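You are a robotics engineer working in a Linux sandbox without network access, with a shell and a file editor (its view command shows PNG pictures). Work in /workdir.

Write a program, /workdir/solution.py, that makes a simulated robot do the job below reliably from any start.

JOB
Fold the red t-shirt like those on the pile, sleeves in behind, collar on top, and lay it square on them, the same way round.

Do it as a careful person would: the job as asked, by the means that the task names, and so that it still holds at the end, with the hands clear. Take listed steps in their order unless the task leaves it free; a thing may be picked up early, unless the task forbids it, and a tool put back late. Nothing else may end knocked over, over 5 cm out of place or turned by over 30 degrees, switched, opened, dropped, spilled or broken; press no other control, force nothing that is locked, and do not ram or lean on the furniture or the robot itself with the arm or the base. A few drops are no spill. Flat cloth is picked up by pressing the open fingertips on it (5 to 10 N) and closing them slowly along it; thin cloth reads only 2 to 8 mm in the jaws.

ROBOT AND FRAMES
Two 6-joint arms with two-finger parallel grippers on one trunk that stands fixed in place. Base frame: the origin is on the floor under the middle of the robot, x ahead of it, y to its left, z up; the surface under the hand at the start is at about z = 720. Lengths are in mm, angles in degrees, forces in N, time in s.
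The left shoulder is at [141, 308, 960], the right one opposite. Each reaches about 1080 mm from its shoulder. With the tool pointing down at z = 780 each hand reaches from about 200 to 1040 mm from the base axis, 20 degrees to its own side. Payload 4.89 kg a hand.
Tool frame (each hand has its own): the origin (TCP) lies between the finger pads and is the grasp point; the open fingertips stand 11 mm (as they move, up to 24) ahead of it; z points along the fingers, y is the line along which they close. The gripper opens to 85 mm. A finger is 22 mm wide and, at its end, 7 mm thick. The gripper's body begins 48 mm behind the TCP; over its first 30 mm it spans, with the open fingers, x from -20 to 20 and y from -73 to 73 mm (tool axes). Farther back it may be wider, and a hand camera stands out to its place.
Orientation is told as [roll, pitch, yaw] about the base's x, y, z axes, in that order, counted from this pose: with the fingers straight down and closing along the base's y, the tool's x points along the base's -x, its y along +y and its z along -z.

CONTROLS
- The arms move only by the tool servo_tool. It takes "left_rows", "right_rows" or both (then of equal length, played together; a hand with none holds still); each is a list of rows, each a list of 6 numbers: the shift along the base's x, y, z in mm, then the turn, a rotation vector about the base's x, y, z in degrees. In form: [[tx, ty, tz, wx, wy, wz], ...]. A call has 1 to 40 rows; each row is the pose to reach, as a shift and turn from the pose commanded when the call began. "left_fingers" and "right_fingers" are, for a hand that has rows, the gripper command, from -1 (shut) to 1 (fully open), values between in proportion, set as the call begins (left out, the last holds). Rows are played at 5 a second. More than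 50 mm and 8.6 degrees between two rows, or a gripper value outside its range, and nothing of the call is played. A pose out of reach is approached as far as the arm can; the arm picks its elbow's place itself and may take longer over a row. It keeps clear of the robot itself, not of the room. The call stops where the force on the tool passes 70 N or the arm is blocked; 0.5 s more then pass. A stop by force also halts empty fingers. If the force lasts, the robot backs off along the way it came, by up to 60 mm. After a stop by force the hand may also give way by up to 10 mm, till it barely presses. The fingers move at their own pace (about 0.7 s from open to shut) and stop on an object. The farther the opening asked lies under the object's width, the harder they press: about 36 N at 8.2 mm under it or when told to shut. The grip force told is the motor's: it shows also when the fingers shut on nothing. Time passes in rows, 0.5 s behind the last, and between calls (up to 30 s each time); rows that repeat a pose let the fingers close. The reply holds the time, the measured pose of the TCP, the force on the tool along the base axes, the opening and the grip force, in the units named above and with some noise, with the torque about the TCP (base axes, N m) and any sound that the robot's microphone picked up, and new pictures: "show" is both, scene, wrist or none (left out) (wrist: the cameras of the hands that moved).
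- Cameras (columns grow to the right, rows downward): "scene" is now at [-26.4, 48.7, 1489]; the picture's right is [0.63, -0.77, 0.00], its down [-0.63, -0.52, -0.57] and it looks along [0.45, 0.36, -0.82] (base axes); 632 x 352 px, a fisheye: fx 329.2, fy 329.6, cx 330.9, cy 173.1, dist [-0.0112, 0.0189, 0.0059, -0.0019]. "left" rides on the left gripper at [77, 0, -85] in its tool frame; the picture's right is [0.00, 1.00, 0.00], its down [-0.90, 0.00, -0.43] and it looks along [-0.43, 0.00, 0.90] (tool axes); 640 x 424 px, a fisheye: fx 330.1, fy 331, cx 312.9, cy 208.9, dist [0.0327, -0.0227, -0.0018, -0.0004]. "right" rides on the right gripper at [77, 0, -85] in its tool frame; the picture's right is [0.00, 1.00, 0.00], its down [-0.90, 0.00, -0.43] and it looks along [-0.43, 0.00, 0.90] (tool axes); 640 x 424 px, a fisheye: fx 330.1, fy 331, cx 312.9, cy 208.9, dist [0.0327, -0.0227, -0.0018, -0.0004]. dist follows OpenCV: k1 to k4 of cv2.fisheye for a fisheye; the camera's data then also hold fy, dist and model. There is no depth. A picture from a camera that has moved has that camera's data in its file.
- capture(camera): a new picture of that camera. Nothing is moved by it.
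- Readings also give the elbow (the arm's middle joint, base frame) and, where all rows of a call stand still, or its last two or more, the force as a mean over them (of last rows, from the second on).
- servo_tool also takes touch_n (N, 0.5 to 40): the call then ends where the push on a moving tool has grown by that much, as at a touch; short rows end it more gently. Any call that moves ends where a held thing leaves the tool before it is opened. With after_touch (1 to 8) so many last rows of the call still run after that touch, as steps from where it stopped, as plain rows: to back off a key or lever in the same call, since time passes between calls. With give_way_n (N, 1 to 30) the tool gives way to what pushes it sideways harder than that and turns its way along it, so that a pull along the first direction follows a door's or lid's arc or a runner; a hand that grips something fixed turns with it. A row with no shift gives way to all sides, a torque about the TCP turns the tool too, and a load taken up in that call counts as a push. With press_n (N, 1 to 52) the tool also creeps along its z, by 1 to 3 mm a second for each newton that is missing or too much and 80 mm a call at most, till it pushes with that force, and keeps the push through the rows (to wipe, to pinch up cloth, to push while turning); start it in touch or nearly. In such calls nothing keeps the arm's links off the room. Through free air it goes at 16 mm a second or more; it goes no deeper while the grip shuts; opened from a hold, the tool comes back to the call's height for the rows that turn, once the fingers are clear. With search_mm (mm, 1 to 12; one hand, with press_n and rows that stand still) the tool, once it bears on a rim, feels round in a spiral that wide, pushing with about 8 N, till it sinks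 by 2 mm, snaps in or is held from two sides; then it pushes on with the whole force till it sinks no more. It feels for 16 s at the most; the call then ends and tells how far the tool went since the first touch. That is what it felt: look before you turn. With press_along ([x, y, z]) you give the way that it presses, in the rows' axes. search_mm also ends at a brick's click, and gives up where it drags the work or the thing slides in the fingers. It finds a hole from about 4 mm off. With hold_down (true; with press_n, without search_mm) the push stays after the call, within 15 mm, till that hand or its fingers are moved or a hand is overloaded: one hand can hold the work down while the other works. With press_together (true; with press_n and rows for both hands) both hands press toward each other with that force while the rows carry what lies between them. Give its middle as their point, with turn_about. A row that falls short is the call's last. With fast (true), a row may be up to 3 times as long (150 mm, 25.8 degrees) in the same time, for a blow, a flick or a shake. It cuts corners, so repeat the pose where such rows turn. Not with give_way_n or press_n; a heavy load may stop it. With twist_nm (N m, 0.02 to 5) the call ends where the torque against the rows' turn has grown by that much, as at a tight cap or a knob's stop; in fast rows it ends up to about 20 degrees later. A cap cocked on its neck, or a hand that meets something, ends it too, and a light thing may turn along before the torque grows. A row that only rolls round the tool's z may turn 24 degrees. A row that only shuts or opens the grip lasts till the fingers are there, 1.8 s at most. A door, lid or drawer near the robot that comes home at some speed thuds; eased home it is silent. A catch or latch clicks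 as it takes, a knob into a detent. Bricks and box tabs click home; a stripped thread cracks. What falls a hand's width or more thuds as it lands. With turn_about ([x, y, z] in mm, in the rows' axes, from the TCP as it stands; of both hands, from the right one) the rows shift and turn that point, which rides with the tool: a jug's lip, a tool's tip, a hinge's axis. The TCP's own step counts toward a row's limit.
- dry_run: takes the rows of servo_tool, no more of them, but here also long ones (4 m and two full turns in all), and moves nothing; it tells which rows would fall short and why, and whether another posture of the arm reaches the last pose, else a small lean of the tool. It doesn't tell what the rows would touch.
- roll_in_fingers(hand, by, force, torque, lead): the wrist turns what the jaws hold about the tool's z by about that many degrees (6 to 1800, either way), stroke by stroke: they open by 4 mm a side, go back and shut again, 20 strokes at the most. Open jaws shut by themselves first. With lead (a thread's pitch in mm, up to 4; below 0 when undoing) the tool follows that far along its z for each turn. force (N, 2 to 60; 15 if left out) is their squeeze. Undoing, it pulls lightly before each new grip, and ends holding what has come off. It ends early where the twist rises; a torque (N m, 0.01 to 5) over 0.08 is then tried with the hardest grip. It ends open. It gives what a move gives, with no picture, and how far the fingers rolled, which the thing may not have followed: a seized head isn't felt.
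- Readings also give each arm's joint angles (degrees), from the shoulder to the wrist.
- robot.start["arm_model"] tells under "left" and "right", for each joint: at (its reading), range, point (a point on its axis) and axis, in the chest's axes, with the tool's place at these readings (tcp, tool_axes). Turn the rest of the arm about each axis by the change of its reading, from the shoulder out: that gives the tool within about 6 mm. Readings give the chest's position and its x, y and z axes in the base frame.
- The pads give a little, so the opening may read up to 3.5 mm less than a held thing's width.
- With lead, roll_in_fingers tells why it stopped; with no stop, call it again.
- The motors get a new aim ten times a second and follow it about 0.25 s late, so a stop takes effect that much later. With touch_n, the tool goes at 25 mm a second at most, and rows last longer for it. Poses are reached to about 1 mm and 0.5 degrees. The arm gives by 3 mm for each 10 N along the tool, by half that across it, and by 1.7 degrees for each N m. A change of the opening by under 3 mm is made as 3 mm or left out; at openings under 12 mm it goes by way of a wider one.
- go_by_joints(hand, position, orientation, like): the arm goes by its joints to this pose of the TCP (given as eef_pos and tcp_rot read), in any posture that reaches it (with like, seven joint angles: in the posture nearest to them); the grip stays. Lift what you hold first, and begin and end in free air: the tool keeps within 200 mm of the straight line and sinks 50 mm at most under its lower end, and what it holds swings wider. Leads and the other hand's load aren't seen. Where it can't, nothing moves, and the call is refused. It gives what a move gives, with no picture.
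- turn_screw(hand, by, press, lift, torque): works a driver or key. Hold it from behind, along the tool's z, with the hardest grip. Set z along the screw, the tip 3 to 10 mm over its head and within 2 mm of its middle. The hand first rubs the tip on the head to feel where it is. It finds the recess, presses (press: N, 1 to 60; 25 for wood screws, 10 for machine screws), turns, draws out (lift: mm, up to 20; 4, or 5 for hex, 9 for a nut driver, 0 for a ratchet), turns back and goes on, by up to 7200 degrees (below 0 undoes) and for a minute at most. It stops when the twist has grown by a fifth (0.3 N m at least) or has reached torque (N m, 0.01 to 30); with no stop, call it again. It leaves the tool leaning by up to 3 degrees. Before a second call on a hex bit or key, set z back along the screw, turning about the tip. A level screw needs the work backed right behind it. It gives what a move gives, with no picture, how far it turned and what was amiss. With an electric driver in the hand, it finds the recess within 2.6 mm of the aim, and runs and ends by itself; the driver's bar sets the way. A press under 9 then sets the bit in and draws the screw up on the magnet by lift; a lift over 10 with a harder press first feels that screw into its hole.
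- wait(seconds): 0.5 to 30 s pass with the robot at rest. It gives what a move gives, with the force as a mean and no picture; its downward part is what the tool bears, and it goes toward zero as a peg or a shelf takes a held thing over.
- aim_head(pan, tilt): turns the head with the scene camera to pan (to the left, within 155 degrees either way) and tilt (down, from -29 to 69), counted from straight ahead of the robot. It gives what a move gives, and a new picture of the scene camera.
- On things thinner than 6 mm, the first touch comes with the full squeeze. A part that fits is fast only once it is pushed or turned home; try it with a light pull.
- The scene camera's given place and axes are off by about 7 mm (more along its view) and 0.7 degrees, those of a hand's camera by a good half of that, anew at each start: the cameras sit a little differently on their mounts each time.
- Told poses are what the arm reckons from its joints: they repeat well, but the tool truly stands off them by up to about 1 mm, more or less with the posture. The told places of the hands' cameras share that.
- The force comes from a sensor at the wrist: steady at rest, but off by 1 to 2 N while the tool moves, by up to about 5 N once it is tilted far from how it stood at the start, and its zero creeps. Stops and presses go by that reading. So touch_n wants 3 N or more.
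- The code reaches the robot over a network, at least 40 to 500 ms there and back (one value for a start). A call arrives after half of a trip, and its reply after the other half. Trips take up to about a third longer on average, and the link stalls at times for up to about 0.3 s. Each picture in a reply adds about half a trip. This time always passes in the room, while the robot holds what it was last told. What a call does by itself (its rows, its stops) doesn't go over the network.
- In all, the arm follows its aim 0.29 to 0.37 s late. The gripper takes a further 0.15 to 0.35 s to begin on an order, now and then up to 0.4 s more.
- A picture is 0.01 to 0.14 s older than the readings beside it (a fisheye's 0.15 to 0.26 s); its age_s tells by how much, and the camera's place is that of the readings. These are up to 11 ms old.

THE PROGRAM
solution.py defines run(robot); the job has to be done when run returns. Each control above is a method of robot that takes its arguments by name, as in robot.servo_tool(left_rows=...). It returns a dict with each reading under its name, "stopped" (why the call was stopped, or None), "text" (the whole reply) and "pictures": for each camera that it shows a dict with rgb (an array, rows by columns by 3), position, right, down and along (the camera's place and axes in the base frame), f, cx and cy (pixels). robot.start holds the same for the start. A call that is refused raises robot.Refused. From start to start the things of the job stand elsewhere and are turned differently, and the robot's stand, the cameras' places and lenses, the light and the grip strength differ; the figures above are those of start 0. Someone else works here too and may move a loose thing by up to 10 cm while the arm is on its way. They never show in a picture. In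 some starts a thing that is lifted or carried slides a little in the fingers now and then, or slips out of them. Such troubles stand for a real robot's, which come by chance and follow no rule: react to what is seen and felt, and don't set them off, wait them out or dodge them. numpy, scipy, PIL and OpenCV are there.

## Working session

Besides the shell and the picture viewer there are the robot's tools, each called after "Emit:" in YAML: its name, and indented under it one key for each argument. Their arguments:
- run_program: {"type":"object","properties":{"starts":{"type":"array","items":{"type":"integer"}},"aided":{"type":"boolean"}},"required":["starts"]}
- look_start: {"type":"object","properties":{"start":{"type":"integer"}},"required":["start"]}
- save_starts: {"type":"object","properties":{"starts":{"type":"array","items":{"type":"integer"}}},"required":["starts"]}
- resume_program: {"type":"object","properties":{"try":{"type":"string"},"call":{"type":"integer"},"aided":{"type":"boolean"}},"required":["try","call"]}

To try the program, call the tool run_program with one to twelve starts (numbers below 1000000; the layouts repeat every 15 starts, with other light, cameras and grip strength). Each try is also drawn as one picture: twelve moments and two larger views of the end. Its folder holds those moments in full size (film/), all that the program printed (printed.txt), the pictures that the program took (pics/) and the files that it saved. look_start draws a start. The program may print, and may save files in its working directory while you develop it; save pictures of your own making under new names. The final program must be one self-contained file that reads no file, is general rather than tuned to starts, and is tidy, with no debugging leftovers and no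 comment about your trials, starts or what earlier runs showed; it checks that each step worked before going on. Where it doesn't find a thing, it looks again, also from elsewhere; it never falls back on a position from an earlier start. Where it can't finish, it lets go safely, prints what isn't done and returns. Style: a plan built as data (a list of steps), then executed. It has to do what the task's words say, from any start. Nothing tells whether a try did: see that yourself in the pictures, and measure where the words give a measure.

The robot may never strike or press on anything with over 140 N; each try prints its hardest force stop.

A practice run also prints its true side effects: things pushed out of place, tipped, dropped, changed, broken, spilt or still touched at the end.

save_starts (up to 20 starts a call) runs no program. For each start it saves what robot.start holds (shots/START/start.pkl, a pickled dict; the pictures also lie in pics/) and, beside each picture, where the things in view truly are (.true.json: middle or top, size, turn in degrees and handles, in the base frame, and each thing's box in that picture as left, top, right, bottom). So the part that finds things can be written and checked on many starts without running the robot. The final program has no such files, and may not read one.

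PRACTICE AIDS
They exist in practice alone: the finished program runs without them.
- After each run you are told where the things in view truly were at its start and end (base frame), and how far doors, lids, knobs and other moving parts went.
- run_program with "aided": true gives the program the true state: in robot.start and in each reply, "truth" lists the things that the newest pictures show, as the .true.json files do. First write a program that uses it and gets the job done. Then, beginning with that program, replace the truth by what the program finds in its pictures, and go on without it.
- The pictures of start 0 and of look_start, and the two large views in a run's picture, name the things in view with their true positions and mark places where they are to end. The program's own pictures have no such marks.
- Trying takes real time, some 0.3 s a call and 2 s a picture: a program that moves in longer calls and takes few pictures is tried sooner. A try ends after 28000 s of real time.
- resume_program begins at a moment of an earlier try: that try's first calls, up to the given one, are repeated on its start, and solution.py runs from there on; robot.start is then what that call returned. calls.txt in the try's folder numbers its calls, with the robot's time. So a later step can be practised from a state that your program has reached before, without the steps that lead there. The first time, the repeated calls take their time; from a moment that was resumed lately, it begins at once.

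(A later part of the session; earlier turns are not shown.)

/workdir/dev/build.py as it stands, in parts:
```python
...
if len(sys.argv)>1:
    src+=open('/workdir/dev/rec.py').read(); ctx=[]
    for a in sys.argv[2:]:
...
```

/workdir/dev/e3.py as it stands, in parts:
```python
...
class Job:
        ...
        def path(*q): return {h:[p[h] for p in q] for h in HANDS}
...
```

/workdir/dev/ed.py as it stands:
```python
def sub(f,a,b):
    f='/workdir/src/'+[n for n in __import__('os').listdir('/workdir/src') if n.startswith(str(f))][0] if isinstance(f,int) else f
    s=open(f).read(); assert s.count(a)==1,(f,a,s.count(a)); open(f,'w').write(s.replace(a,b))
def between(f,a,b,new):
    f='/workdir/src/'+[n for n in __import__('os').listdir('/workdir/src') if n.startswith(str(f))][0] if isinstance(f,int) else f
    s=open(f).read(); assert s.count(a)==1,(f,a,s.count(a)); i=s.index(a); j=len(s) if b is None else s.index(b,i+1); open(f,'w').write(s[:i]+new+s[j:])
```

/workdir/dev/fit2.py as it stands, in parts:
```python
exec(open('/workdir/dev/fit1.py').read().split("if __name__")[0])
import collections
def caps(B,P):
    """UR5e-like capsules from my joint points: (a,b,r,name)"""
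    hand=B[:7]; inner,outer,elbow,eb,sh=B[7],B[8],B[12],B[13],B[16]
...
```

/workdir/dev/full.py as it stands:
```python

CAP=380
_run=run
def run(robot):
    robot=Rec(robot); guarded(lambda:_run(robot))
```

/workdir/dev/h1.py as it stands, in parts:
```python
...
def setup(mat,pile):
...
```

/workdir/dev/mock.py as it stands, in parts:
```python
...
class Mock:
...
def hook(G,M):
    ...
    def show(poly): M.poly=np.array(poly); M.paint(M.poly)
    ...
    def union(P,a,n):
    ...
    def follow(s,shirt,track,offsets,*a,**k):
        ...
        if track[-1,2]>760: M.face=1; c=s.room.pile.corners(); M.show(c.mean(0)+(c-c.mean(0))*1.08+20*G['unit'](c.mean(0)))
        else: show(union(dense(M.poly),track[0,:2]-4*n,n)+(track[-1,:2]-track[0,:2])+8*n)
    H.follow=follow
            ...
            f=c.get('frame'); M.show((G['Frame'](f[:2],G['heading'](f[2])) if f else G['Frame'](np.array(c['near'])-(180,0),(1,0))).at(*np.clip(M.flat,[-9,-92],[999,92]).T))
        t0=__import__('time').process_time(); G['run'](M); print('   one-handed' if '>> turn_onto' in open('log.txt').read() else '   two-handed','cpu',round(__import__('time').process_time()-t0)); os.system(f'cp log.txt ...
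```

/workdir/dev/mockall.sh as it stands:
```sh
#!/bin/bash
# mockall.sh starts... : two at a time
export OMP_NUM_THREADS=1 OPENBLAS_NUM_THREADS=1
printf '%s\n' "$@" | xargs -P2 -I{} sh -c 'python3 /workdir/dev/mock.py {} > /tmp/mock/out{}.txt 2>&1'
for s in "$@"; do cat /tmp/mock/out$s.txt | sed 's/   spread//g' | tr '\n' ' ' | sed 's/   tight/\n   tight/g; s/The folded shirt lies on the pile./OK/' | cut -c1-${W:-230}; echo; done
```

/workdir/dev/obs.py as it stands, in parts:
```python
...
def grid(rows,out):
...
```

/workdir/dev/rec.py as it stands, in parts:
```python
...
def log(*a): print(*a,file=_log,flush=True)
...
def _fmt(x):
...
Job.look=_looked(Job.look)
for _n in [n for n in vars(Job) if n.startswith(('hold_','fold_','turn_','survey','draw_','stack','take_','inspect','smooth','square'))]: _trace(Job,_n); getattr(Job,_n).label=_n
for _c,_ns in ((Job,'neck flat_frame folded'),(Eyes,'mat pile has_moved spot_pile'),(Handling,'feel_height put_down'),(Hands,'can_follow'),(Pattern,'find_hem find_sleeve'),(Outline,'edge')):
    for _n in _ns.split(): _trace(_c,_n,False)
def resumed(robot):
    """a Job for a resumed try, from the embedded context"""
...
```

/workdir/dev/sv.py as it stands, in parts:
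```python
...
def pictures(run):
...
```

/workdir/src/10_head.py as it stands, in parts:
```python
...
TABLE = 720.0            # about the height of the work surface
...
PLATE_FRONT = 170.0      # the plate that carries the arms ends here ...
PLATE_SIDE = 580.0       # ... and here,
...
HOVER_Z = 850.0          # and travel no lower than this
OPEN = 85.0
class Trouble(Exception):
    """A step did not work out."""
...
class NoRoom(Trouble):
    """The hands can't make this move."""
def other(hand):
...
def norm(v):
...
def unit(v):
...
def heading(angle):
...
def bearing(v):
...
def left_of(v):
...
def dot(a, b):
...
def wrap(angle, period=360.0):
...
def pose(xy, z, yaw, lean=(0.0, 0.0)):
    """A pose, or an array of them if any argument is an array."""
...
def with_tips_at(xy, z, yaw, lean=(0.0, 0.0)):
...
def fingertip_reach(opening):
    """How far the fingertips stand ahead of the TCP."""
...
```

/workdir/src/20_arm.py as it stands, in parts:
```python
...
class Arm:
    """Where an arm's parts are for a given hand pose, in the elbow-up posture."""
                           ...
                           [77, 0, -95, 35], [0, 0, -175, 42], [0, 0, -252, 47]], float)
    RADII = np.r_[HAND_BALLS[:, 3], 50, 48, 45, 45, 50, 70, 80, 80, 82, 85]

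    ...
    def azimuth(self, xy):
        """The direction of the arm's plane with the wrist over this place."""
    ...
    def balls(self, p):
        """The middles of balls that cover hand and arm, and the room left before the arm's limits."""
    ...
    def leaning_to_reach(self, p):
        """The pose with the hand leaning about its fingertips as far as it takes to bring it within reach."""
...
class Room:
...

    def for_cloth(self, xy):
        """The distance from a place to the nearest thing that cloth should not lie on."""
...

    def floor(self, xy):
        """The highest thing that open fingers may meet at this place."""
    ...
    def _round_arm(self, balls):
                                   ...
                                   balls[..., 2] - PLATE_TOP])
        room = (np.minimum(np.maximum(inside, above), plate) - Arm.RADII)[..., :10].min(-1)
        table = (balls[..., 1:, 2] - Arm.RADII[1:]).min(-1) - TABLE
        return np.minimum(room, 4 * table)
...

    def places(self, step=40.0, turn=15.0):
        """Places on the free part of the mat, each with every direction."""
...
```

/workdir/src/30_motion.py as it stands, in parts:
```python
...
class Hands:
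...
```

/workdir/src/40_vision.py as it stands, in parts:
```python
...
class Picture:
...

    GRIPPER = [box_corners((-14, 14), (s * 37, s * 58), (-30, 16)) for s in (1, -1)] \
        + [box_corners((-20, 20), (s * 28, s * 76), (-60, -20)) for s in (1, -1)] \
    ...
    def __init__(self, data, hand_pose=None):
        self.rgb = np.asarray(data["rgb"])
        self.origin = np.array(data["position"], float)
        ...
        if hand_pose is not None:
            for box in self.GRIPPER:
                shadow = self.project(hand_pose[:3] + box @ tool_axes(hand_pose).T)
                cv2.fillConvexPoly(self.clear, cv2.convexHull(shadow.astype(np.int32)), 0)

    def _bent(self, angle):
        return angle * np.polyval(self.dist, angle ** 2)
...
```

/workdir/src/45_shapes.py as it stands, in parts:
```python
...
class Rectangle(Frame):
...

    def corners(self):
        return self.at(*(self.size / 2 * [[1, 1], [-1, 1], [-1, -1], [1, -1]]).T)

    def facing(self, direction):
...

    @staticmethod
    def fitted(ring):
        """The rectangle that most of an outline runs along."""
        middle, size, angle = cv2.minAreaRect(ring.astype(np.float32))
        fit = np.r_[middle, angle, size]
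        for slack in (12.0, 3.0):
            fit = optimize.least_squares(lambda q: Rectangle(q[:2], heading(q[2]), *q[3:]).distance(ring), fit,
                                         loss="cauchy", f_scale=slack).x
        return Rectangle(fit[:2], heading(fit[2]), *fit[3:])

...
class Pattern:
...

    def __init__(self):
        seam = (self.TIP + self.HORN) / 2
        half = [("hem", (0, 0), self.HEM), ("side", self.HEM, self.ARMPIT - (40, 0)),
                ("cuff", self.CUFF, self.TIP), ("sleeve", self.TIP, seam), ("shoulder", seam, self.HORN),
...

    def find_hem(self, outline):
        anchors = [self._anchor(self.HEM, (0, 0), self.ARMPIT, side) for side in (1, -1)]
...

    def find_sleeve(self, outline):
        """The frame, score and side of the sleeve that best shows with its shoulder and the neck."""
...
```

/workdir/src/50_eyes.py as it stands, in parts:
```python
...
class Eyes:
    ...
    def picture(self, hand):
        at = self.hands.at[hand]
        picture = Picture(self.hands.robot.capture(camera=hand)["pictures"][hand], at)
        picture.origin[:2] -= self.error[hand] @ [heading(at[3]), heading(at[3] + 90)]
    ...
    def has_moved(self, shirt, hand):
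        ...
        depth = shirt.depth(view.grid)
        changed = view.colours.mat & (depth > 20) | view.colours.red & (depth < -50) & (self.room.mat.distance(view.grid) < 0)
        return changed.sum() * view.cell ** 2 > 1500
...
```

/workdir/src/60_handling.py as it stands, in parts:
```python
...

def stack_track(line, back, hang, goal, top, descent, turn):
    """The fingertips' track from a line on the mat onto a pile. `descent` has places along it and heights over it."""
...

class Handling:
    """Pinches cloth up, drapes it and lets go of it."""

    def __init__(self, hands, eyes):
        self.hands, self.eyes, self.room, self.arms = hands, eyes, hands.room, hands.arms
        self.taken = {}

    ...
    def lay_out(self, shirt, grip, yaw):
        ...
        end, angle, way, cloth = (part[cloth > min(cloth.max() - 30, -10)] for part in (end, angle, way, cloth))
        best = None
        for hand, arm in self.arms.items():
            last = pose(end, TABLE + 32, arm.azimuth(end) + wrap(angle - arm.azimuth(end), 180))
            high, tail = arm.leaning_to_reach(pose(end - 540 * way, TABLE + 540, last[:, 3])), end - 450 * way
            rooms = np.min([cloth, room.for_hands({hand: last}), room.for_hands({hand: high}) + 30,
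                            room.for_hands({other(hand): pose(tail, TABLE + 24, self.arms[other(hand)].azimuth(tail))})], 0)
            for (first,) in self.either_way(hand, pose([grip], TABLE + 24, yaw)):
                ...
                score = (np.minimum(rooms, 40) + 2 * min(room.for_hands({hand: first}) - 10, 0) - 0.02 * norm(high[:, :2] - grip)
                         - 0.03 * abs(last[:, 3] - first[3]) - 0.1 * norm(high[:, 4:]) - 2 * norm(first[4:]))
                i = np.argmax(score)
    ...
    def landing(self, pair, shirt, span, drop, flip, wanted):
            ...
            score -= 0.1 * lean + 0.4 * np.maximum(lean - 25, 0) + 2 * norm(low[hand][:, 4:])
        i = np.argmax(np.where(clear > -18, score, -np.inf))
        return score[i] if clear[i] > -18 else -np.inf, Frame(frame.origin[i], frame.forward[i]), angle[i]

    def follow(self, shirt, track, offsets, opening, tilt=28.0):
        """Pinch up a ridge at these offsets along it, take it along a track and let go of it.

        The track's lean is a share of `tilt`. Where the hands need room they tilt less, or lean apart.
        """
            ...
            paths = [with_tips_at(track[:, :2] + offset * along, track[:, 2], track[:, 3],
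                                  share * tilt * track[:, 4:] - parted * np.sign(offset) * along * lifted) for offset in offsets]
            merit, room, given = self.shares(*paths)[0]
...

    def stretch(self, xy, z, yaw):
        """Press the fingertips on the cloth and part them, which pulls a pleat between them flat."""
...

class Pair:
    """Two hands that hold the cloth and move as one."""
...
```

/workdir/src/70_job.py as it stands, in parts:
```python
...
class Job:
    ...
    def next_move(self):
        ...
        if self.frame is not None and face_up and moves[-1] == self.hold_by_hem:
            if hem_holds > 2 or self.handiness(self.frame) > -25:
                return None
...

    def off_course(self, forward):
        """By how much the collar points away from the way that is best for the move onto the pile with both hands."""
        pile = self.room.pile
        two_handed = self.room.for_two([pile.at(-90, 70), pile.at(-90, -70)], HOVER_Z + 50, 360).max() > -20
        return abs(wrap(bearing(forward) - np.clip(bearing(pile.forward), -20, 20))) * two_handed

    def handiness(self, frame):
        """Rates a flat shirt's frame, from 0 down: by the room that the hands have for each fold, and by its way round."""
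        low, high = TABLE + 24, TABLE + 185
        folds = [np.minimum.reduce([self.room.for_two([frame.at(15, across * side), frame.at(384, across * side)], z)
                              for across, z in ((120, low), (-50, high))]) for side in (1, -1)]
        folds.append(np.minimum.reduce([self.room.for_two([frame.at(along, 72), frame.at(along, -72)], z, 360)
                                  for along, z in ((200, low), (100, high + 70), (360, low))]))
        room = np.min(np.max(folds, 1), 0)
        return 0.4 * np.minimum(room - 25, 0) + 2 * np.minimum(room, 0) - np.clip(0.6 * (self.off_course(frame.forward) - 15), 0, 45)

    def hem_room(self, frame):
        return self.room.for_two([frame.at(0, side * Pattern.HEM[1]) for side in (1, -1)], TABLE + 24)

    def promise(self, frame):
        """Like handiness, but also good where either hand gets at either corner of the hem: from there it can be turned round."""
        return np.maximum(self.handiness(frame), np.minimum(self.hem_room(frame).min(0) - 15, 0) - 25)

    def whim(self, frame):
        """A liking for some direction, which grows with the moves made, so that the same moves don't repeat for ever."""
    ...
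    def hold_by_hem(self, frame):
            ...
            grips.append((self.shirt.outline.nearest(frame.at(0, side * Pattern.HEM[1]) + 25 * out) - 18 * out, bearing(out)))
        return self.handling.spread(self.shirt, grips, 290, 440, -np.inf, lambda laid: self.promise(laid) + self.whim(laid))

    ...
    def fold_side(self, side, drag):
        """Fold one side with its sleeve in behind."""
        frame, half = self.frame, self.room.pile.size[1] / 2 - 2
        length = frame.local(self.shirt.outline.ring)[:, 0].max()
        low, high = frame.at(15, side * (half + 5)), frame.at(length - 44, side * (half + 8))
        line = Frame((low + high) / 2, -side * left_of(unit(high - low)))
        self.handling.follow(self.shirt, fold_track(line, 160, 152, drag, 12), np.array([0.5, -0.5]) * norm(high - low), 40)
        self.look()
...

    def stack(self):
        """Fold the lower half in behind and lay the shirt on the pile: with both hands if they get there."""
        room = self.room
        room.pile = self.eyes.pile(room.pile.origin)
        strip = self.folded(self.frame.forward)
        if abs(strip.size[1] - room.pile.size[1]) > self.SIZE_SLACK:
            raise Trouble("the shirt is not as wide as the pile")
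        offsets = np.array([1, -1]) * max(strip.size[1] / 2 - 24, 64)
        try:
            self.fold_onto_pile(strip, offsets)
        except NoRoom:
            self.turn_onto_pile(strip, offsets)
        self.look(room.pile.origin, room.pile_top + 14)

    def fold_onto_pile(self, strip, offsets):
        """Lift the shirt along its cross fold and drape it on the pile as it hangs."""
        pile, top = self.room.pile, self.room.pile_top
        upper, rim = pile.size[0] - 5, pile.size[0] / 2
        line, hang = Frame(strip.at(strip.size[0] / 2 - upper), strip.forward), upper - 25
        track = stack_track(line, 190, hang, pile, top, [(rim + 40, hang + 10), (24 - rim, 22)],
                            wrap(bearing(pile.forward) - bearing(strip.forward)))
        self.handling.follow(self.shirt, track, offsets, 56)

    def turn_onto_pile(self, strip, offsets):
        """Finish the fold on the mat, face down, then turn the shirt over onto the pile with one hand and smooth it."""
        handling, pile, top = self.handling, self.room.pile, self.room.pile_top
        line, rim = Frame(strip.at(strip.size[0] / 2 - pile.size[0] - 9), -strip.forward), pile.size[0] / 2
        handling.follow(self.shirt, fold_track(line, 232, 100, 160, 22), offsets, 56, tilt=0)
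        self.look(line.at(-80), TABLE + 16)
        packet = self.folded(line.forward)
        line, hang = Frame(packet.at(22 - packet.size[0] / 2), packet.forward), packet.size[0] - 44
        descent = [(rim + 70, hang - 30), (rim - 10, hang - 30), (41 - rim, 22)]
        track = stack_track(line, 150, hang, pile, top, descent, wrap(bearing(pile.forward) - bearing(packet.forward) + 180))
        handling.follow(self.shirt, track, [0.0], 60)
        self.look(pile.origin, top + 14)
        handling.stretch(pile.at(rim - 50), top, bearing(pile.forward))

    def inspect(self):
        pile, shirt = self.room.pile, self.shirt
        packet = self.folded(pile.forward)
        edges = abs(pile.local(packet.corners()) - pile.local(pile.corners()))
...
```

```bash
cd /workdir && python3 - <<'E'
import sys; sys.path.insert(0,'dev')
from ed import *
# arms
sub(20,"50, 48, 45, 45, 50, 70, 80, 80, 82, 85]","50, 62, 66, 66, 66, 85, 85, 85, 85, 93]")
sub(20,"""        room = (np.minimum(np.maximum(inside, above), plate) - Arm.RADII)[..., :10].min(-1)
""","""        margins = np.r_[np.zeros(7), np.full(5, 12)]
        room = ((np.minimum(np.maximum(inside, above), plate) - Arm.RADII)[..., :12] - margins).min(-1)
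""")
between(20,"    def for_cloth(self, xy):","    def floor(",'''    def on_mat(self, xy):
        """How far a place lies inside the part of the mat that is in front of the robot."""
        return np.minimum((self.limits - xy @ self.normals.T).min(-1), xy[..., 0] - PLATE_FRONT * (abs(xy[..., 1]) < PLATE_SIDE))

    def for_cloth(self, xy):
        """The distance from a place to the nearest thing that cloth should not lie on."""
        return np.minimum(self.on_mat(xy), self.pile.distance(xy) - 25)

''')
sub(20,"""        return np.minimum((self.limits - xy @ self.normals.T).min(-1), xy[..., 0] - PLATE_FRONT * (abs(xy[..., 1]) < PLATE_SIDE))
""","""        plate = np.maximum(xy[..., 0] - PLATE_FRONT, abs(xy[..., 1]) - PLATE_SIDE)
        return np.minimum((self.limits - xy @ self.normals.T).min(-1), plate)
""")
# finger mask
between(40,"    GRIPPER = [","        self.rgb = np.asarray",'''    def __init__(self, data, hand_pose=None, opening=OPEN):
''')
sub(40,"            for box in self.GRIPPER:\n","            for box in self.gripper_boxes(opening):\n")
sub(40,"    def _bent(self, angle):",'''    @staticmethod
    def gripper_boxes(opening):
        pad, tip = opening / 2, fingertip_reach(opening)
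        yield box_corners((-22, 22), (-80, 80), (-80, -52))
        for side in (1, -1):
            yield box_corners((-14, 14), side * np.array([pad - 5, pad + 16]), (-30, tip + 5))
            yield box_corners((-20, 20), side * np.array([pad - 15, pad + 34]), (-60, -20))

    def _bent(self, angle):''')
sub(50,'["pictures"][hand], at)','["pictures"][hand], at, self.hands.opening(hand))')
sub(50,"(depth < -50) & (self.room.mat.distance(view.grid) < 0)","(depth < -50) & (self.room.on_mat(view.grid) > 30)")
# hem widths
sub(45,'''    def __init__(self):
        seam = (self.TIP + self.HORN) / 2
        half = [("hem", (0, 0), self.HEM), ("side", self.HEM, self.ARMPIT - (40, 0)),''','''    def __init__(self, drawn_in=0.0):
        seam, self.corner = (self.TIP + self.HORN) / 2, self.HEM - (0, drawn_in)
        half = [("hem", (0, 0), self.corner), ("side", self.corner, self.ARMPIT - (40, drawn_in / 2)),''')
between(45,"    def find_hem(self, outline):","    def find_sleeve(",'''    @classmethod
    def find_hem(cls, outline):
        """The frame and score of the hem with the sides next to it. Its corners may be drawn in a little."""
        def stray(along, across):
            return 2 * ((along < -20) | (along < 170) & (abs(across) > cls.HEM[1] + 25))

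        found = []
        for pattern in map(cls, (0.0, 7.0, 14.0)):
            anchors = [cls._anchor(pattern.corner, (0, 0), cls.ARMPIT, side) for side in (1, -1)]
            found.append(pattern.match(outline, anchors, pattern.chosen(("hem", "side")), stray))
        return max(found, key=lambda match: match[1])

''')
# haul
sub(60,'''class Handling:
''','''class Haul:
    """A way onto the pile for a folded shirt that one hand draws by its side, near the cross fold.

    The shirt follows as a trailer does. Its axle is led along a curve, which `slack` shapes. Sharp bends would pleat it.
    """

    HITCH, AXLE = 55.0, 150.0

    def __init__(self, packet, room, side, slack):
        self.room, self.side = room, side
        hitch = np.array([-self.HITCH, side * (packet.size[1] / 2 - 22)])
        axle, self.slant = hitch - self.AXLE * unit(hitch), bearing(-hitch)
        first, last = packet.at(*axle)[..., None, :], room.pile.at(*axle - (2, 12 * side))
        leaving, arriving = (heading(bearing(frame.forward) + self.slant)[..., None, :] for frame in (packet, room.pile))
        self.length = norm(last - first)
        second, third = first - slack[0] * self.length[..., None] * leaving, last + slack[1] * self.length[..., None] * arriving
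        s = np.linspace(0, 1, 17)[:, None]
        curve = (1 - s) ** 3 * first + 3 * s * (1 - s) ** 2 * second + 3 * s ** 2 * (1 - s) * third + s ** 3 * last
        self.behind = -unit((1 - s) ** 2 * (second - first) + 2 * s * (1 - s) * (third - second) + s ** 2 * (last - third))
        self.line = curve - self.AXLE * self.behind
        bends = np.radians(abs(wrap(np.diff(bearing(self.behind))))) / norm(np.diff(curve, axis=-2))
        steering = np.degrees(np.arctan(self.AXLE * bends.max(-1)))
        frames = Frame(self.line, heading(bearing(self.behind) - self.slant))
        cloth = np.min([room.on_mat(frames.at(*corner)) for corner in packet.local_corners() - hitch], (0, -1))
        self.merit = np.minimum(cloth + 10, 0) - steering - 0.01 * self.length[..., 0]

    @classmethod
    def all_from(cls, packet, room):
        return [cls(packet, room, side, slack) for side in (1, -1) for slack in itertools.product((0.2, 0.35, 0.5), repeat=2)]

    def track(self):
        """Low over the mat, high enough over the pile's edge, and down again. It begins with the outer finger on the mat."""
        top, sideways = self.room.pile_top, -self.side * left_of(heading(bearing(self.behind) - self.slant))
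        to_go = np.r_[np.cumsum(norm(np.diff(self.line, axis=0))[::-1])[::-1], 0]
        height = np.minimum(np.interp(self.room.pile.distance(self.line), (30, 130), (top + 50, TABLE + 32)),
                            np.interp(to_go, (0, 30, 150), (top + 22, top + 25, top + 50)))
        lean = np.vstack([0.55 * sideways[0], 0.9 * self.behind[1:-1], 0.8 * sideways[-1]])
        return pose(self.line, np.r_[TABLE + 8, height[1:]], np.unwrap(bearing(self.behind), period=360) - self.slant, lean)


class Handling:
''')
sub(45,'''    def corners(self):
        return self.at(*(self.size / 2 * [[1, 1], [-1, 1], [-1, -1], [1, -1]]).T)
''','''    def local_corners(self):
        return self.size / 2 * [[1, 1], [-1, 1], [-1, -1], [1, -1]]

    def corners(self):
        return self.at(*self.local_corners().T)
''')
between(60,"def stack_track(","class Haul:",'''def lift_track(line, goal, floor):
    """The fingertips' track that lifts the shirt by its cross fold, on this line, and drapes it over a rectangle."""
    rise, cross, fall = np.linspace(0, 1, 4), np.r_[np.linspace(0, 1, 6)[1:], 1, 1], np.linspace(0, 1, 10)
    rim, hang = goal.size[0] / 2, goal.size[0] - 25
    yaw, turn = bearing(line.forward) + 90, wrap(bearing(goal.forward) - bearing(line.forward))
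    lifted, over = line.at(190), goal.at(rim + 40)
    return np.vstack([pose(line.at(190 * rise), TABLE + (hang + 28) * rise, yaw),
                      pose(lifted + np.outer(cross, over - lifted), max(floor + 20, TABLE + 32) + hang, yaw + turn * cross),
                      pose(goal.at(rim + 40 - (2 * rim + 13) * fall), floor + hang + 10 - (hang - 12) * fall, yaw + turn,
                           np.outer(fall, goal.forward))])


''')
sub(60,"share * tilt * track[:, 4:] - parted","np.where(lifted, share, 1) * tilt * track[:, 4:] - parted")
sub(60,"def follow(self, shirt, track, offsets, opening, tilt=28.0):","def follow(self, shirt, track, offsets, opening):")
sub(60,"np.where(lifted, share, 1) * tilt *","np.where(lifted, share, 1) * self.TILT *")
sub(60,"The track's lean is a share of `tilt`.","The track's lean is a share of TILT.")
sub(60,'''lets go of it."""

''','''lets go of it."""

    TILT = 28.0

''')
between(60,"    def stretch(self","class Pair:","\n")
sub(60,"""                            room.for_hands({other(hand): pose(tail, TABLE + 24, self.arms[other(hand)].azimuth(tail))})], 0)""",
"""                            both], 0)""")
sub(60,"""            high, tail = arm.leaning_to_reach(pose(end - 540 * way, TABLE + 540, last[:, 3])), end - 450 * way
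            rooms = np.min([cloth, room.for_hands({hand: last}), room.for_hands({hand: high}) + 30,
                            both], 0)""","""            high = arm.leaning_to_reach(pose(end - 540 * way, TABLE + 540, last[:, 3]))
            rooms = np.min([cloth, both, room.for_hands({hand: last}), room.for_hands({hand: high}) + 30], 0)""")
sub(60,"""        best = None
        for hand, arm in self.arms.items():
            last =""","""        both = np.min([room.for_two([end, end - 470 * way], z).max(0) for z in (TABLE + 24, HOVER_Z + 100)], 0)
        best = None
        for hand, arm in self.arms.items():
            last =""")
sub(60,"""- 0.1 * norm(high[:, 4:]) - 2 * norm(first[4:]))""","""- 0.1 * norm(high[:, 4:]) - 2 * norm(first[4:]) - 12 * abs(way[:, 0]))""")
sub(60,"""        i = np.argmax(np.where(clear > -18, score, -np.inf))
        return score[i] if clear[i] > -18 else -np.inf,""","""        i = np.argmax(np.where(clear > -12, score, -np.inf))
        return score[i] if clear[i] > -12 else -np.inf,""")
# job
sub(70,"if hem_holds > 2 or self.handiness(self.frame) > -25:","if hem_holds > 1 or self.fold_room(self.frame) > -5:")
between(70,"    def off_course(self","    def whim(",'''    def off_course(self, forward):
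        """By how much the collar points away from the way that is best for the move onto the pile."""
        return abs(wrap(bearing(forward) - np.clip(bearing(self.room.pile.forward), -20, 20)))

    def fold_room(self, frame):
        """The least room that the hands have in any fold of a shirt that lies flat in this frame."""
        low, high, room = TABLE + 24, TABLE + 190, self.room
        folds = [np.minimum.reduce([room.for_two([frame.at(15, across * side), frame.at(384, across * side)], z)
                                    for across, z in ((120, low), (-60, high))]) for side in (1, -1)]
        folds.append(room.for_lift([(frame, 200, low), (frame, 390, high + 60)]))
        return np.min(np.max(folds, 1), 0)

    def handiness(self, frame):
        """Rates a flat shirt's frame, from 0 down: by the room for its folds and by its way round."""
        room = self.fold_room(frame)
        return 0.4 * np.minimum(room - 25, 0) + 2 * np.minimum(room, 0) - np.clip(0.4 * (self.off_course(frame.forward) - 15), 0, 35)

    def hem_room(self, frame):
        return self.room.for_two([frame.at(0, side * Pattern.HEM[1]) for side in (1, -1)], TABLE + 24)

''')
sub(70,"self.promise(laid)","self.handiness(laid)")
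sub(20,"    def places(self",'''    def for_lift(self, stations):
        """Like for_two, for hands close together across a folded shirt, through stations of (frame, how far along, height)."""
        return np.min(np.broadcast_arrays(*(self.for_two([frame.at(along, 68), frame.at(along, -68)], z, 360)
                                            for frame, along, z in stations)), 0)

    def places(self''')
sub(70,"frame, half = self.frame, self.room.pile.size[1] / 2 - 2","frame, half = self.frame, self.room.pile.size[1] / 2 - 4")
sub(70,"side * (half + 5)), frame.at(length - 44, side * (half + 8))","side * (half - 1)), frame.at(length - 44, side * (half - 3))")
sub(70,"fold_track(line, 160, 152, drag, 12)","fold_track(line, 170, 162, drag, 12)")
between(70,"    def stack(self):","    def inspect(",'''    def stack(self):
        """Fold the lower half in behind and lay the shirt on the pile, by way of the mat if both hands don't get there."""
        room = self.room
        room.pile = self.eyes.pile(room.pile.origin)
        for _ in range(4):
            shape = self.folded(self.frame.forward)
            if abs(shape.size[1] - room.pile.size[1]) > self.SIZE_SLACK:
                raise Trouble("the shirt is not as wide as the pile")
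            if self.lift(shape, room.pile, room.pile_top) or self.haul(shape):
                return self.look(room.pile.origin, room.pile_top + 14)
            self.stop_over(shape)
        raise NoRoom("the hands don't get the shirt onto the pile")

    def cross_fold(self, shape):
        """The line on which to take up a shirt that is, or is to be, folded in half."""
        return Frame(shape.at(max(shape.size[0] / 2 - self.room.pile.size[0], 22 - shape.size[0] / 2)), shape.forward)

    def lift(self, shape, goal, floor):
        """Lift the shirt by its cross fold with both hands and drape it over a rectangle. Tells whether there was room."""
        offset = max(shape.size[1] / 2 - 24, 64)
        try:
            self.handling.follow(self.shirt, lift_track(self.cross_fold(shape), goal, floor), (offset, -offset), 56)
        except NoRoom:
            return False
        return True

    def lift_room(self, line, goal, floor):
        rim, high = goal.size[0] / 2, floor + goal.size[0] + 20
        room = self.room.for_lift([(line, 0, TABLE + 24), (line, 190, high), (goal, rim + 40, high), (goal, -rim - 10, floor + 46)])
        return np.where(dot(line.forward, goal.forward) > -0.4, room.max(0), -100)

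    def haul(self, shape):
        """Draw a wholly folded shirt onto the pile with one hand. Tells whether there was a gentle way."""
        if shape.size[0] < 1.3 * self.room.pile.size[0]:
            for way in sorted(Haul.all_from(shape, self.room), key=lambda way: -way.merit)[:4]:
                if way.merit > -55:
                    with contextlib.suppress(NoRoom):
                        self.handling.follow(self.shirt, way.track(), (0.0,), 70)
                        return True
        return False

    def stop_over(self, shape):
        """Lay the shirt, folded in half, where on the mat it has the best way on to the pile."""
        room, pile = self.room, self.room.pile
        xy, angle = room.places()
        places = Rectangle(xy, heading(angle), *pile.size)
        free = np.min([room.for_cloth(places.at(*corner)) for corner in places.local_corners()], 0) > 25
        free &= places.forward @ shape.forward > -0.4
        places = Rectangle(xy[free], places.forward[free], *pile.size)
        line = self.cross_fold(shape)
        there = self.lift_room(Frame(line.origin[None], line.forward[None]), places, TABLE)
        onward = np.max([np.minimum(self.lift_room(self.cross_fold(places), Rectangle(pile.origin[None], pile.forward[None], *pile.size), room.pile_top) - 10, 0) * 3,
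                         *(way.merit for way in Haul.all_from(places, room))], 0)
        score = np.maximum(onward, -60) - 0.1 * self.off_course(places.forward) + 0.3 * np.minimum(there - 25, 0) + 2 * np.minimum(there, 0)
        for i in np.argsort(-score)[[0, 1, 3, 7, 15, 30]]:
            goal = Rectangle(places.origin[i], places.forward[i], *pile.size)
            if self.lift(shape, goal, TABLE):
                self.frame = Frame(goal.origin, goal.forward)
                return self.look(goal.origin, TABLE + 14)
        raise NoRoom("the hands have no room to fold the shirt in half")

''')
sub(10,"import collections\n","import collections\nimport contextlib\n")
sub('dev/rec.py',"'stack','take_'","'stack','stop_','haul','lift','take_'")
sub('dev/rec.py',"if n.startswith(('hold_'","if not n.endswith('room') and n.startswith(('hold_'")
sub('dev/rec.py',"(Pattern,'find_hem find_sleeve')","(Pattern,'find_sleeve')")
sub('dev/rec.py',"def resumed(robot):","""_fh=Pattern.find_hem
def _find_hem(o): r=_fh(o); log('  = find_hem',_fmt(r)); return r
Pattern.find_hem=staticmethod(_find_hem)
_tr=Haul.track
def _track(s): log('  haul merit',_fmt(float(s.merit)),'side',s.side,'from',s.line[0],'yaws',(bearing(s.behind)-s.slant)[::2]); return _tr(s)
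Haul.track=_track
def resumed(robot):""")
sub('dev/mock.py',"        else: show(union(","        elif len(track)>20: show(G['Frame'](track[-1,:2],G['heading'](track[-1,3]-90)).at(*np.array([(-27,95),(185,95),(202,54),(188,0),(202,-54),(185,-95),(-27,-95)]).T))\n        else: show(union(")
sub('dev/mock.py',"print('   one-handed' if '>> turn_onto' in open('log.txt').read() else '   two-handed'","L=open('log.txt').read(); print('stops',L.count('>> stop_over'),*__import__('re').findall('haul merit (\\S+)',L)")
E
python3 dev/build.py dev/full.py && time W=400 dev/mockall.sh 2 8 11 0 5 1
```

```text
/workdir/dev/mock.py:115: SyntaxWarning: invalid escape sequence '\S'   t0=__import__('time').process_time(); G['run'](M); L=open('log.txt').read(); print('stops',L.count('>> stop_over'),*__import__('re').findall('haul merit (\S+)',L),'cpu',round(__import__('time').process_time()-t0)); os.system(f'cp log.txt ../log{i}.txt 2>/dev/null') start 2  470 [ 400. -233.] 0.0; 440 [ 520. -313.] 60.0; 290 [ 

/workdir/dev/mock.py:115: SyntaxWarning: invalid escape sequence '\S'   t0=__import__('time').process_time(); G['run'](M); L=open('log.txt').read(); print('stops',L.count('>> stop_over'),*__import__('re').findall('haul merit (\S+)',L),'cpu',round(__import__('time').process_time()-t0)); os.system(f'cp log.txt ../log{i}.txt 2>/dev/null') start 8  470 [ 376. -320.] 15.0; 440 [ 336. -360.] 15.0; 290 [

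/workdir/dev/mock.py:115: SyntaxWarning: invalid escape sequence '\S'   t0=__import__('time').process_time(); G['run'](M); L=open('log.txt').read(); print('stops',L.count('>> stop_over'),*__import__('re').findall('haul merit (\S+)',L),'cpu',round(__import__('time').process_time()-t0)); os.system(f'cp log.txt ../log{i}.txt 2>/dev/null') start 11  470 [ 367. -378.] 15.0; 440 [ 327. -378.] 15.0; 290 

/workdir/dev/mock.py:115: SyntaxWarning: invalid escape sequence '\S'   t0=__import__('time').process_time(); G['run'](M); L=open('log.txt').read(); print('stops',L.count('>> stop_over'),*__import__('re').findall('haul merit (\S+)',L),'cpu',round(__import__('time').process_time()-t0)); os.system(f'cp log.txt ../log{i}.txt 2>/dev/null') start 0  470 [793. 325.] 165.0; 440 [753. 285.] 180.0; 290 [43

/workdir/dev/mock.py:115: SyntaxWarning: invalid escape sequence '\S'   t0=__import__('time').process_time(); G['run'](M); L=open('log.txt').read(); print('stops',L.count('>> stop_over'),*__import__('re').findall('haul merit (\S+)',L),'cpu',round(__import__('time').process_time()-t0)); os.system(f'cp log.txt ../log{i}.txt 2>/dev/null') start 5  470 [851. 236.] 165.0; 440 [851. 196.] 165.0; 290 [41

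/workdir/dev/mock.py:115: SyntaxWarning: invalid escape sequence '\S'   t0=__import__('time').process_time(); G['run'](M); L=open('log.txt').read(); print('stops',L.count('>> stop_over'),*__import__('re').findall('haul merit (\S+)',L),'cpu',round(__import__('time').process_time()-t0)); os.system(f'cp log.txt ../log{i}.txt 2>/dev/null') start 1  470 [791. 100.] 180.0; 440 [831. 100.] 180.0; 290 [35

real	1m20.426s
user	2m21.536s
sys	0m3.102s
```

```bash
cd /workdir && sed -i "s/findall('haul merit/findall(r'haul merit/" dev/mock.py && for s in 2 8 11 0 5 1; do tail -n +3 /tmp/mock/out$s.txt | sed 's/   spread//g' | cut -c1-330; done; grep -h "haul merit" /tmp/mock/log{2,8,11,0,5,1}.txt
```

```text
start 2
 470 [ 400. -233.] 0.0; 440 [ 520. -313.] 60.0; 290 [ 400. -113.] -15.0;The folded shirt lies on the pile.
t 199.4
stops 1 -49.84 cpu 19
start 8
 470 [ 376. -320.] 15.0; 440 [ 336. -360.] 15.0; 290 [ 656. -320.] 135.0;The folded shirt lies on the pile.
t 207.4
stops 1 -43.41 cpu 18
start 11
 470 [ 367. -378.] 15.0; 440 [ 327. -378.] 15.0; 290 [ 647. -418.] 135.0;The folded shirt lies on the pile.
t 202.0
stops 1 -44.84 cpu 17
start 0
 470 [793. 325.] 165.0; 440 [753. 285.] 180.0; 290 [433. 285.] 0.0; 290 [433. 285.] 0.0;Could not fold it in half and lay it on the pile: the hands don't get the shirt onto the pile.
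 470 [793. 325.] 165.0; 440 [753. 285.] 180.0; 290 [353.  85.] 30.0;late
t 381.8
stops 4 cpu 47
start 5
 470 [851. 236.] 165.0; 440 [851. 196.] 165.0; 290 [411. 196.] 0.0;The folded shirt lies on the pile.
t 202.8
stops 1 -35.01 cpu 24
start 1
 470 [791. 100.] 180.0; 440 [831. 100.] 180.0; 290 [351.  60.] 0.0;The folded shirt lies on the pile.
t 180.2
stops 0 cpu 17
  haul merit -49.84 side -1 from [ 722.4 -357.1] yaws [ 14.8  18.   17.5  14.9  10.3   2.7  -9.6 -29.2 -55.1]
  haul merit -43.41 side -1 from [ 460.9 -134. ] yaws [119.9  92.1  68.3  50.4  35.4  20.    0.6 -25.7 -55. ]
  haul merit -44.84 side -1 from [ 446.1 -253.2] yaws [105.   86.4  64.1  42.6  24.9  11.   -0.5 -10.8 -20.9]
  haul merit -35.01 side -1 from [830.7   7.7] yaws [ 0.   7.3 15.2 22.4 27.3 28.9 26.5 20.7 12.8]
```

```bash
cd /workdir && cat > dev/h3.py <<'E'
exec(open('/workdir/dev/h1.py').read().split("if __name__")[0])
MAT={0:(632,247),1:(590,-20),2:(481,-351),3:(575,-10),4:(580,0),5:(690,195),6:(590,110),7:(640,0),8:(377,-398),9:(580,50),10:(680,0),11:(407,-496),12:(690,120),13:(590,-20),14:(570,-20)}
PILE={0:(822,-91,5),1:(580,-341,-6),2:(384,-684,-55),3:(609,-300,-2),4:(598,-295,12),5:(826,-187,13),6:(719,-170,-15),7:(587,-323,-25),8:(218,-753,-55),9:(692,-231,10),10:(767,-275,21),11:(173,-756,-21),12:(799,-127,35),13:(605,-297,24),14:(718,-277,33)}
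def job(i): return setup((*MAT[i],45.5 if i in(2,8,11) else 90),PILE[i])
def rooms(J,track,offsets):
    track=np.vstack([track,track[-1]+np.r_[-40*unit(track[-1,4:]),0,0,0,0]]); along=heading(track[:,3]); lifted=np.arange(len(track))[:,None]>0; out=[]
    for share,parted in itertools.product((1,.5,0),(0,8,16) if len(offsets)>1 else (0,)):
        paths=[with_tips_at(track[:,:2]+o*along,track[:,2],track[:,3],np.where(lifted,share,1)*28*track[:,4:]-parted*np.sign(o)*along*lifted) for o in offsets]
        m,r,g=J.handling.shares(*paths)[0]; out.append((m+12*share-parted,r,share,parted,g))
    return sorted(out,key=lambda o:-o[0])
def why(J,g):
    R=J.room; B={h:arms[h].balls(g[h]) for h in g}; np.set_printoptions(linewidth=220,suppress=True,precision=0)
    for h in g: print('   ',h,'reach',B[h][1].round().astype(int),'\n      wall',R._round_arm(B[h][0]).round().astype(int),'\n      lean',norm(g[h][:,4:]).round().astype(int))
    if len(g)==2:
        gaps=norm(B['left'][0][:,:,None]-B['right'][0][:,None])-Arm.RADII[:,None]-Arm.RADII-10; print('      gaps',gaps.min((1,2)).round().astype(int),np.unravel_index(gaps.argmin(),gaps.shape))
if __name__=='__main__':
    for i in map(int,sys.argv[1:]):
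        J=job(i); P=J.room.pile; o=rooms(J,lift_track(Frame(np.array(MAT[i])+(0,40),(1,0)),P,762),(70,-70))
        print(i,[(round(m),round(r),s,p) for m,r,s,p,g in o[:4]])
        if o[0][1]<0: why(J,o[0][4])
E
python3 dev/h3.py 0 1 3 4 5 6 7 9 10 12 13 14; grep -h "= mat" runs/015_*/log.txt runs/014*/log.txt | head -20; ls -d runs/015_*
```

```text
0 [(-215, -59, 0, 0), (-222, -64, 0.5, 0), (-223, -66, 1, 0), (-266, -75, 0, 8)]
    left reach [204 204 186 100  51  30  23  29  23  23  23  25  22  15  24  13  21  27  53  78 102 133] 
      wall [188 259 203 140 110  86  68  54  40  40  40  40  56  72  93 109 131 153 180 207 212 209] 
      lean [ 0  0  0  0  0  4 12 24 36 36 36 36 28 20 16  8  4  0  0  0  0  0]
    right reach [ 56  25  23  28  22  17  24  23  17  17  17  20  15  27  19  31  62  92 123 153 182 204] 
      wall [155 141 117  93  57  24  15  13  10  10  10   3   3  -1  -4 -17 -28 -33 -45 -54 -56 -59] 
      lean [ 0  4 16 32 28 24 24 24 24 24 24 24 16 12  4  0  0  0  0  0  0  0]
      gaps [-25 -19   3  23  16  10   7  12  24  24  24  24  13   2  -4 -16 -21 -25 -25 -25 -25 -25] (np.int64(17), np.int64(4), np.int64(3))
1 [(6, 13, 0.5, 0), (2, 14, 0, 0), (-44, -5, 0.5, 8), (-49, -11, 1, 0)]
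3 [(16, 15, 1, 0), (9, 15, 1, 8), (7, 12, 0.5, 0), (4, 17, 0.5, 8)]
4 [(14, 12, 1, 0), (13, 17, 0.5, 0), (3, 13, 0, 0), (-10, 3, 1, 8)]
5 [(-300, -87, 0, 0), (-324, -88, 1, 0), (-330, -88, 0.5, 0), (-337, -87, 0.5, 8)]
    left reach [204 203 124  40  19  25  24  14  23  23  23  13  23  16  23  28  14  17  19  19  39  62] 
      wall [188 267 203 140 129 124 119 113 115 115 115 110 131 147 168 189 196 185 174 163 156 147] 
      lean [ 0  0  0  0  4 12 20 28 44 44 44 40 36 28 24 20 12  8  4  0  0  0]
    right reach [ 52  17  12  14  13  12  23  27  25  25  25  28  23  17  29  41  73 104 135 166 197 196] 
      wall [173 162 141 121  82  46  17  14  14  14  14   5   8   5  -3 -17 -39 -60 -69 -74 -79 -87] 
      lean [ 0  4 16 32 28 24 24 24 24 24 24 24 16  8  4  0  0  0  0  0  0  0]
      gaps [-25 -19   1  20  15   7   9  15  39  39  39  32  29  19  15  10  -6 -13 -19 -25 -25 -25] (np.int64(21), np.int64(4), np.int64(3))
6 [(11, 13, 1, 0), (5, 13, 0.5, 0), (-1, 13, 0, 0), (-25, 0, 1, 8)]
7 [(9, 13, 1, 0), (0, 9, 0.5, 0), (-20, 4, 0, 0), (-47, -7, 1, 8)]
9 [(13, 12, 1, 0), (7, 12, 0.5, 0), (1, 12, 0, 0), (-38, -1, 0, 8)]
10 [(-3, 8, 0.5, 0), (-4, 12, 0, 0), (-39, -6, 1, 0), (-51, -4, 0, 8)]
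12 [(-32, 0, 0, 0), (-97, -19, 0, 8), (-98, -24, 0.5, 0), (-168, -50, 1, 0)]
    left reach [204 187 109  27  25  13  19  22  22  22  22  25  25  23  21  17  32  46  58  70  80  89] 
      wall [188 251 203 140 145 145 151 156 162 162 162 162 178 195 212 230 252 274 291 279 268 249] 
      lean [ 0  0  0  0  4  4  8 12 16 16 16 16 12  8  4  0  0  0  0  0  0  0]
    right reach [102  45  19  22  17  20  20  19  16  16  16  19  14  26  18  28  59  89 119 145 141 136] 
      wall [188 197 183 162 140 121 102  84  67  67  67  67  65  59  58  52  43  34  32  25  15   0] 
      lean [ 0  0  8 24 24 24 24 24 24 24 24 24 16 12  4  0  0  0  0  0  0  0]
      gaps [36 36 51 75 70 64 61 61 62 62 62 62 56 50 42 25 23 22 20 19 17 14] (np.int64(21), np.int64(6), np.int64(7))
13 [(-11, 7, 0, 8), (-22, 1, 0, 0), (-35, -3, 0.5, 8), (-41, -7, 1, 8)]
14 [(-21, 4, 0, 8), (-47, -7, 0, 0), (-63, -14, 0.5, 0), (-72, -19, 1, 0)]
  = mat R([631.8 247. ] 0.0 [ 781.5 1192.1])
  = mat R([587.8 -14.2] 0.3 [ 786.3 1199.8])
  = mat R([ 407.1 -495.1] 45.7 [1194.8  793.8])
  = mat R([684.4  87.8] 89.8 [1192.5  787.8])
  = mat R([590.   -8.5] 89.8 [1202.6  802.4])
  = mat R([ 480.6 -350.7] 45.4 [1204.1  809.5])
  = mat R([593.2  -8.4] 0.3 [ 792.  1197.5])
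  = mat R([588.6  -9.2] 0.5 [ 788.  1204.9])
  = mat R([595.8  94.6] 89.7 [1194.4  793.4])
  = mat R([641.   41.2] 89.7 [1192.   791.5])
  = mat R([ 375.8 -398.4] 45.6 [1207.3  801.6])
  = mat R([645.4  -9.3] -0.0 [ 795.9 1204.4])
  = mat R([631.5 246.6] -0.1 [ 781.3 1191.7])
  = mat R([ 406.8 -495.6] 45.7 [1196.4  793.6])
  = mat R([ 480.7 -350.6] 45.4 [1204.4  809.6])
  = mat R([ 376.5 -398. ] 45.5 [1206.2  802.3])
runs/015_start0
runs/015_start1
runs/015_start11
runs/015_start12
runs/015_start14
runs/015_start2
runs/015_start3
runs/015_start4
runs/015_start6
runs/015_start7
runs/015_start8
runs/015_start9
```

```bash
cd /workdir && python3 - <<'E'
import sys; sys.path.insert(0,'/workdir/dev')
from sv import *
rows=[]
for r in ('015_start0','015_start11'):
    ps=[p for n,tag,c,p,res in pictures('runs/'+r) if 0<n<30 and c=='right'][:3]
    rows.append([p.rgb for p in ps]); print([p.origin.round() for p in ps])
grid(rows,'view/a.png')
E
```

```text
[array([ 412., -393., 1304.]), array([ 474., -387., 1263.]), array([ 438., -444., 1304.])]
[array([ 279., -697., 1304.]), array([ 317., -746., 1264.]), array([ 250., -749., 1305.])]
```

View /workdir/view/a.png

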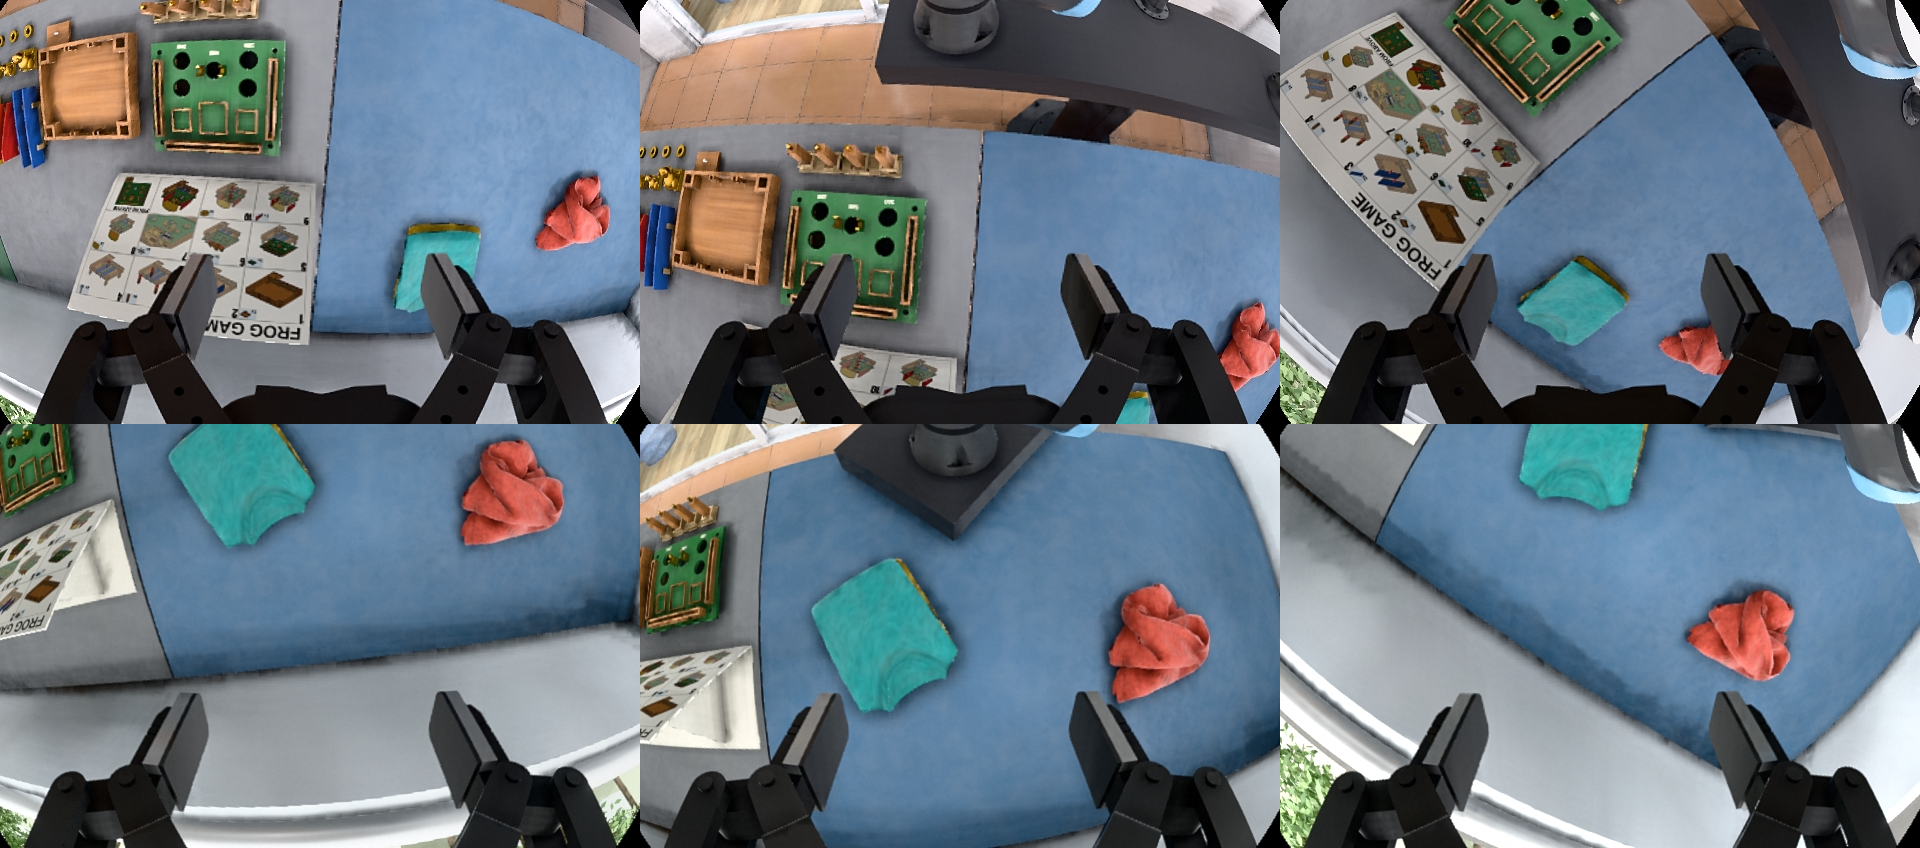

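```bash
cd /workdir && python3 - <<'E'
import sys; sys.path.insert(0,'/workdir/dev')
from sv import *
def tri(obs):
    A=0;b=0
    for p,uv in obs:
        r=p.rays(np.array(uv,float)); M=np.eye(3)-np.outer(r,r); A=A+M; b=b+M@p.origin
    x=np.linalg.solve(A,b); return x.round(),[(p.project(x)-uv).round() for p,uv in obs]
allp=[(c,p) for n,tag,c,p,res in pictures('runs/015_start0') if n<30]
ps=[p for c,p in allp if c=='right'][1:4]; L=[p for c,p in allp if c=='left'][1:4]; print([p.origin.round() for p in ps])
print(tri([(ps[0],(308,345)),(ps[2],(163,290))])); print(tri([(ps[0],(316,183)),(ps[1],(325,358)),(ps[2],(262,175))]))
sc=[p for c,p in allp if c=='scene'][0]
for z in (900,950,1000): print(z,ps[0].on_plane(np.array([308.,345]),z).round(),sc.project(np.r_[ps[0].on_plane(np.array([308.,345]),z),z]).round())
im=sc.rgb.copy()
for z in (900,950,1000,1050): cv2.circle(im,tuple(sc.project(np.r_[ps[0].on_plane(np.array([308.,345]),z),z]).astype(int).tolist()),2,(255,0,0),-1)
cv2.imwrite('view/a.png',cv2.resize(im,None,fx=2,fy=2)[...,::-1])
E
```

```text
[array([ 412., -393., 1304.]), array([ 474., -387., 1263.]), array([ 438., -444., 1304.])]
(array([ 742., -373., 1014.]), [array([-1., -2.]), array([-0.,  2.])])
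(array([ 601., -366.,  828.]), [array([3., 4.]), array([-4.,  1.]), array([ 3., -3.])])
900 [ 876. -363.] [622. 166.]
950 [ 819. -367.] [632. 169.]
1000 [ 761. -371.] [643. 173.]
```

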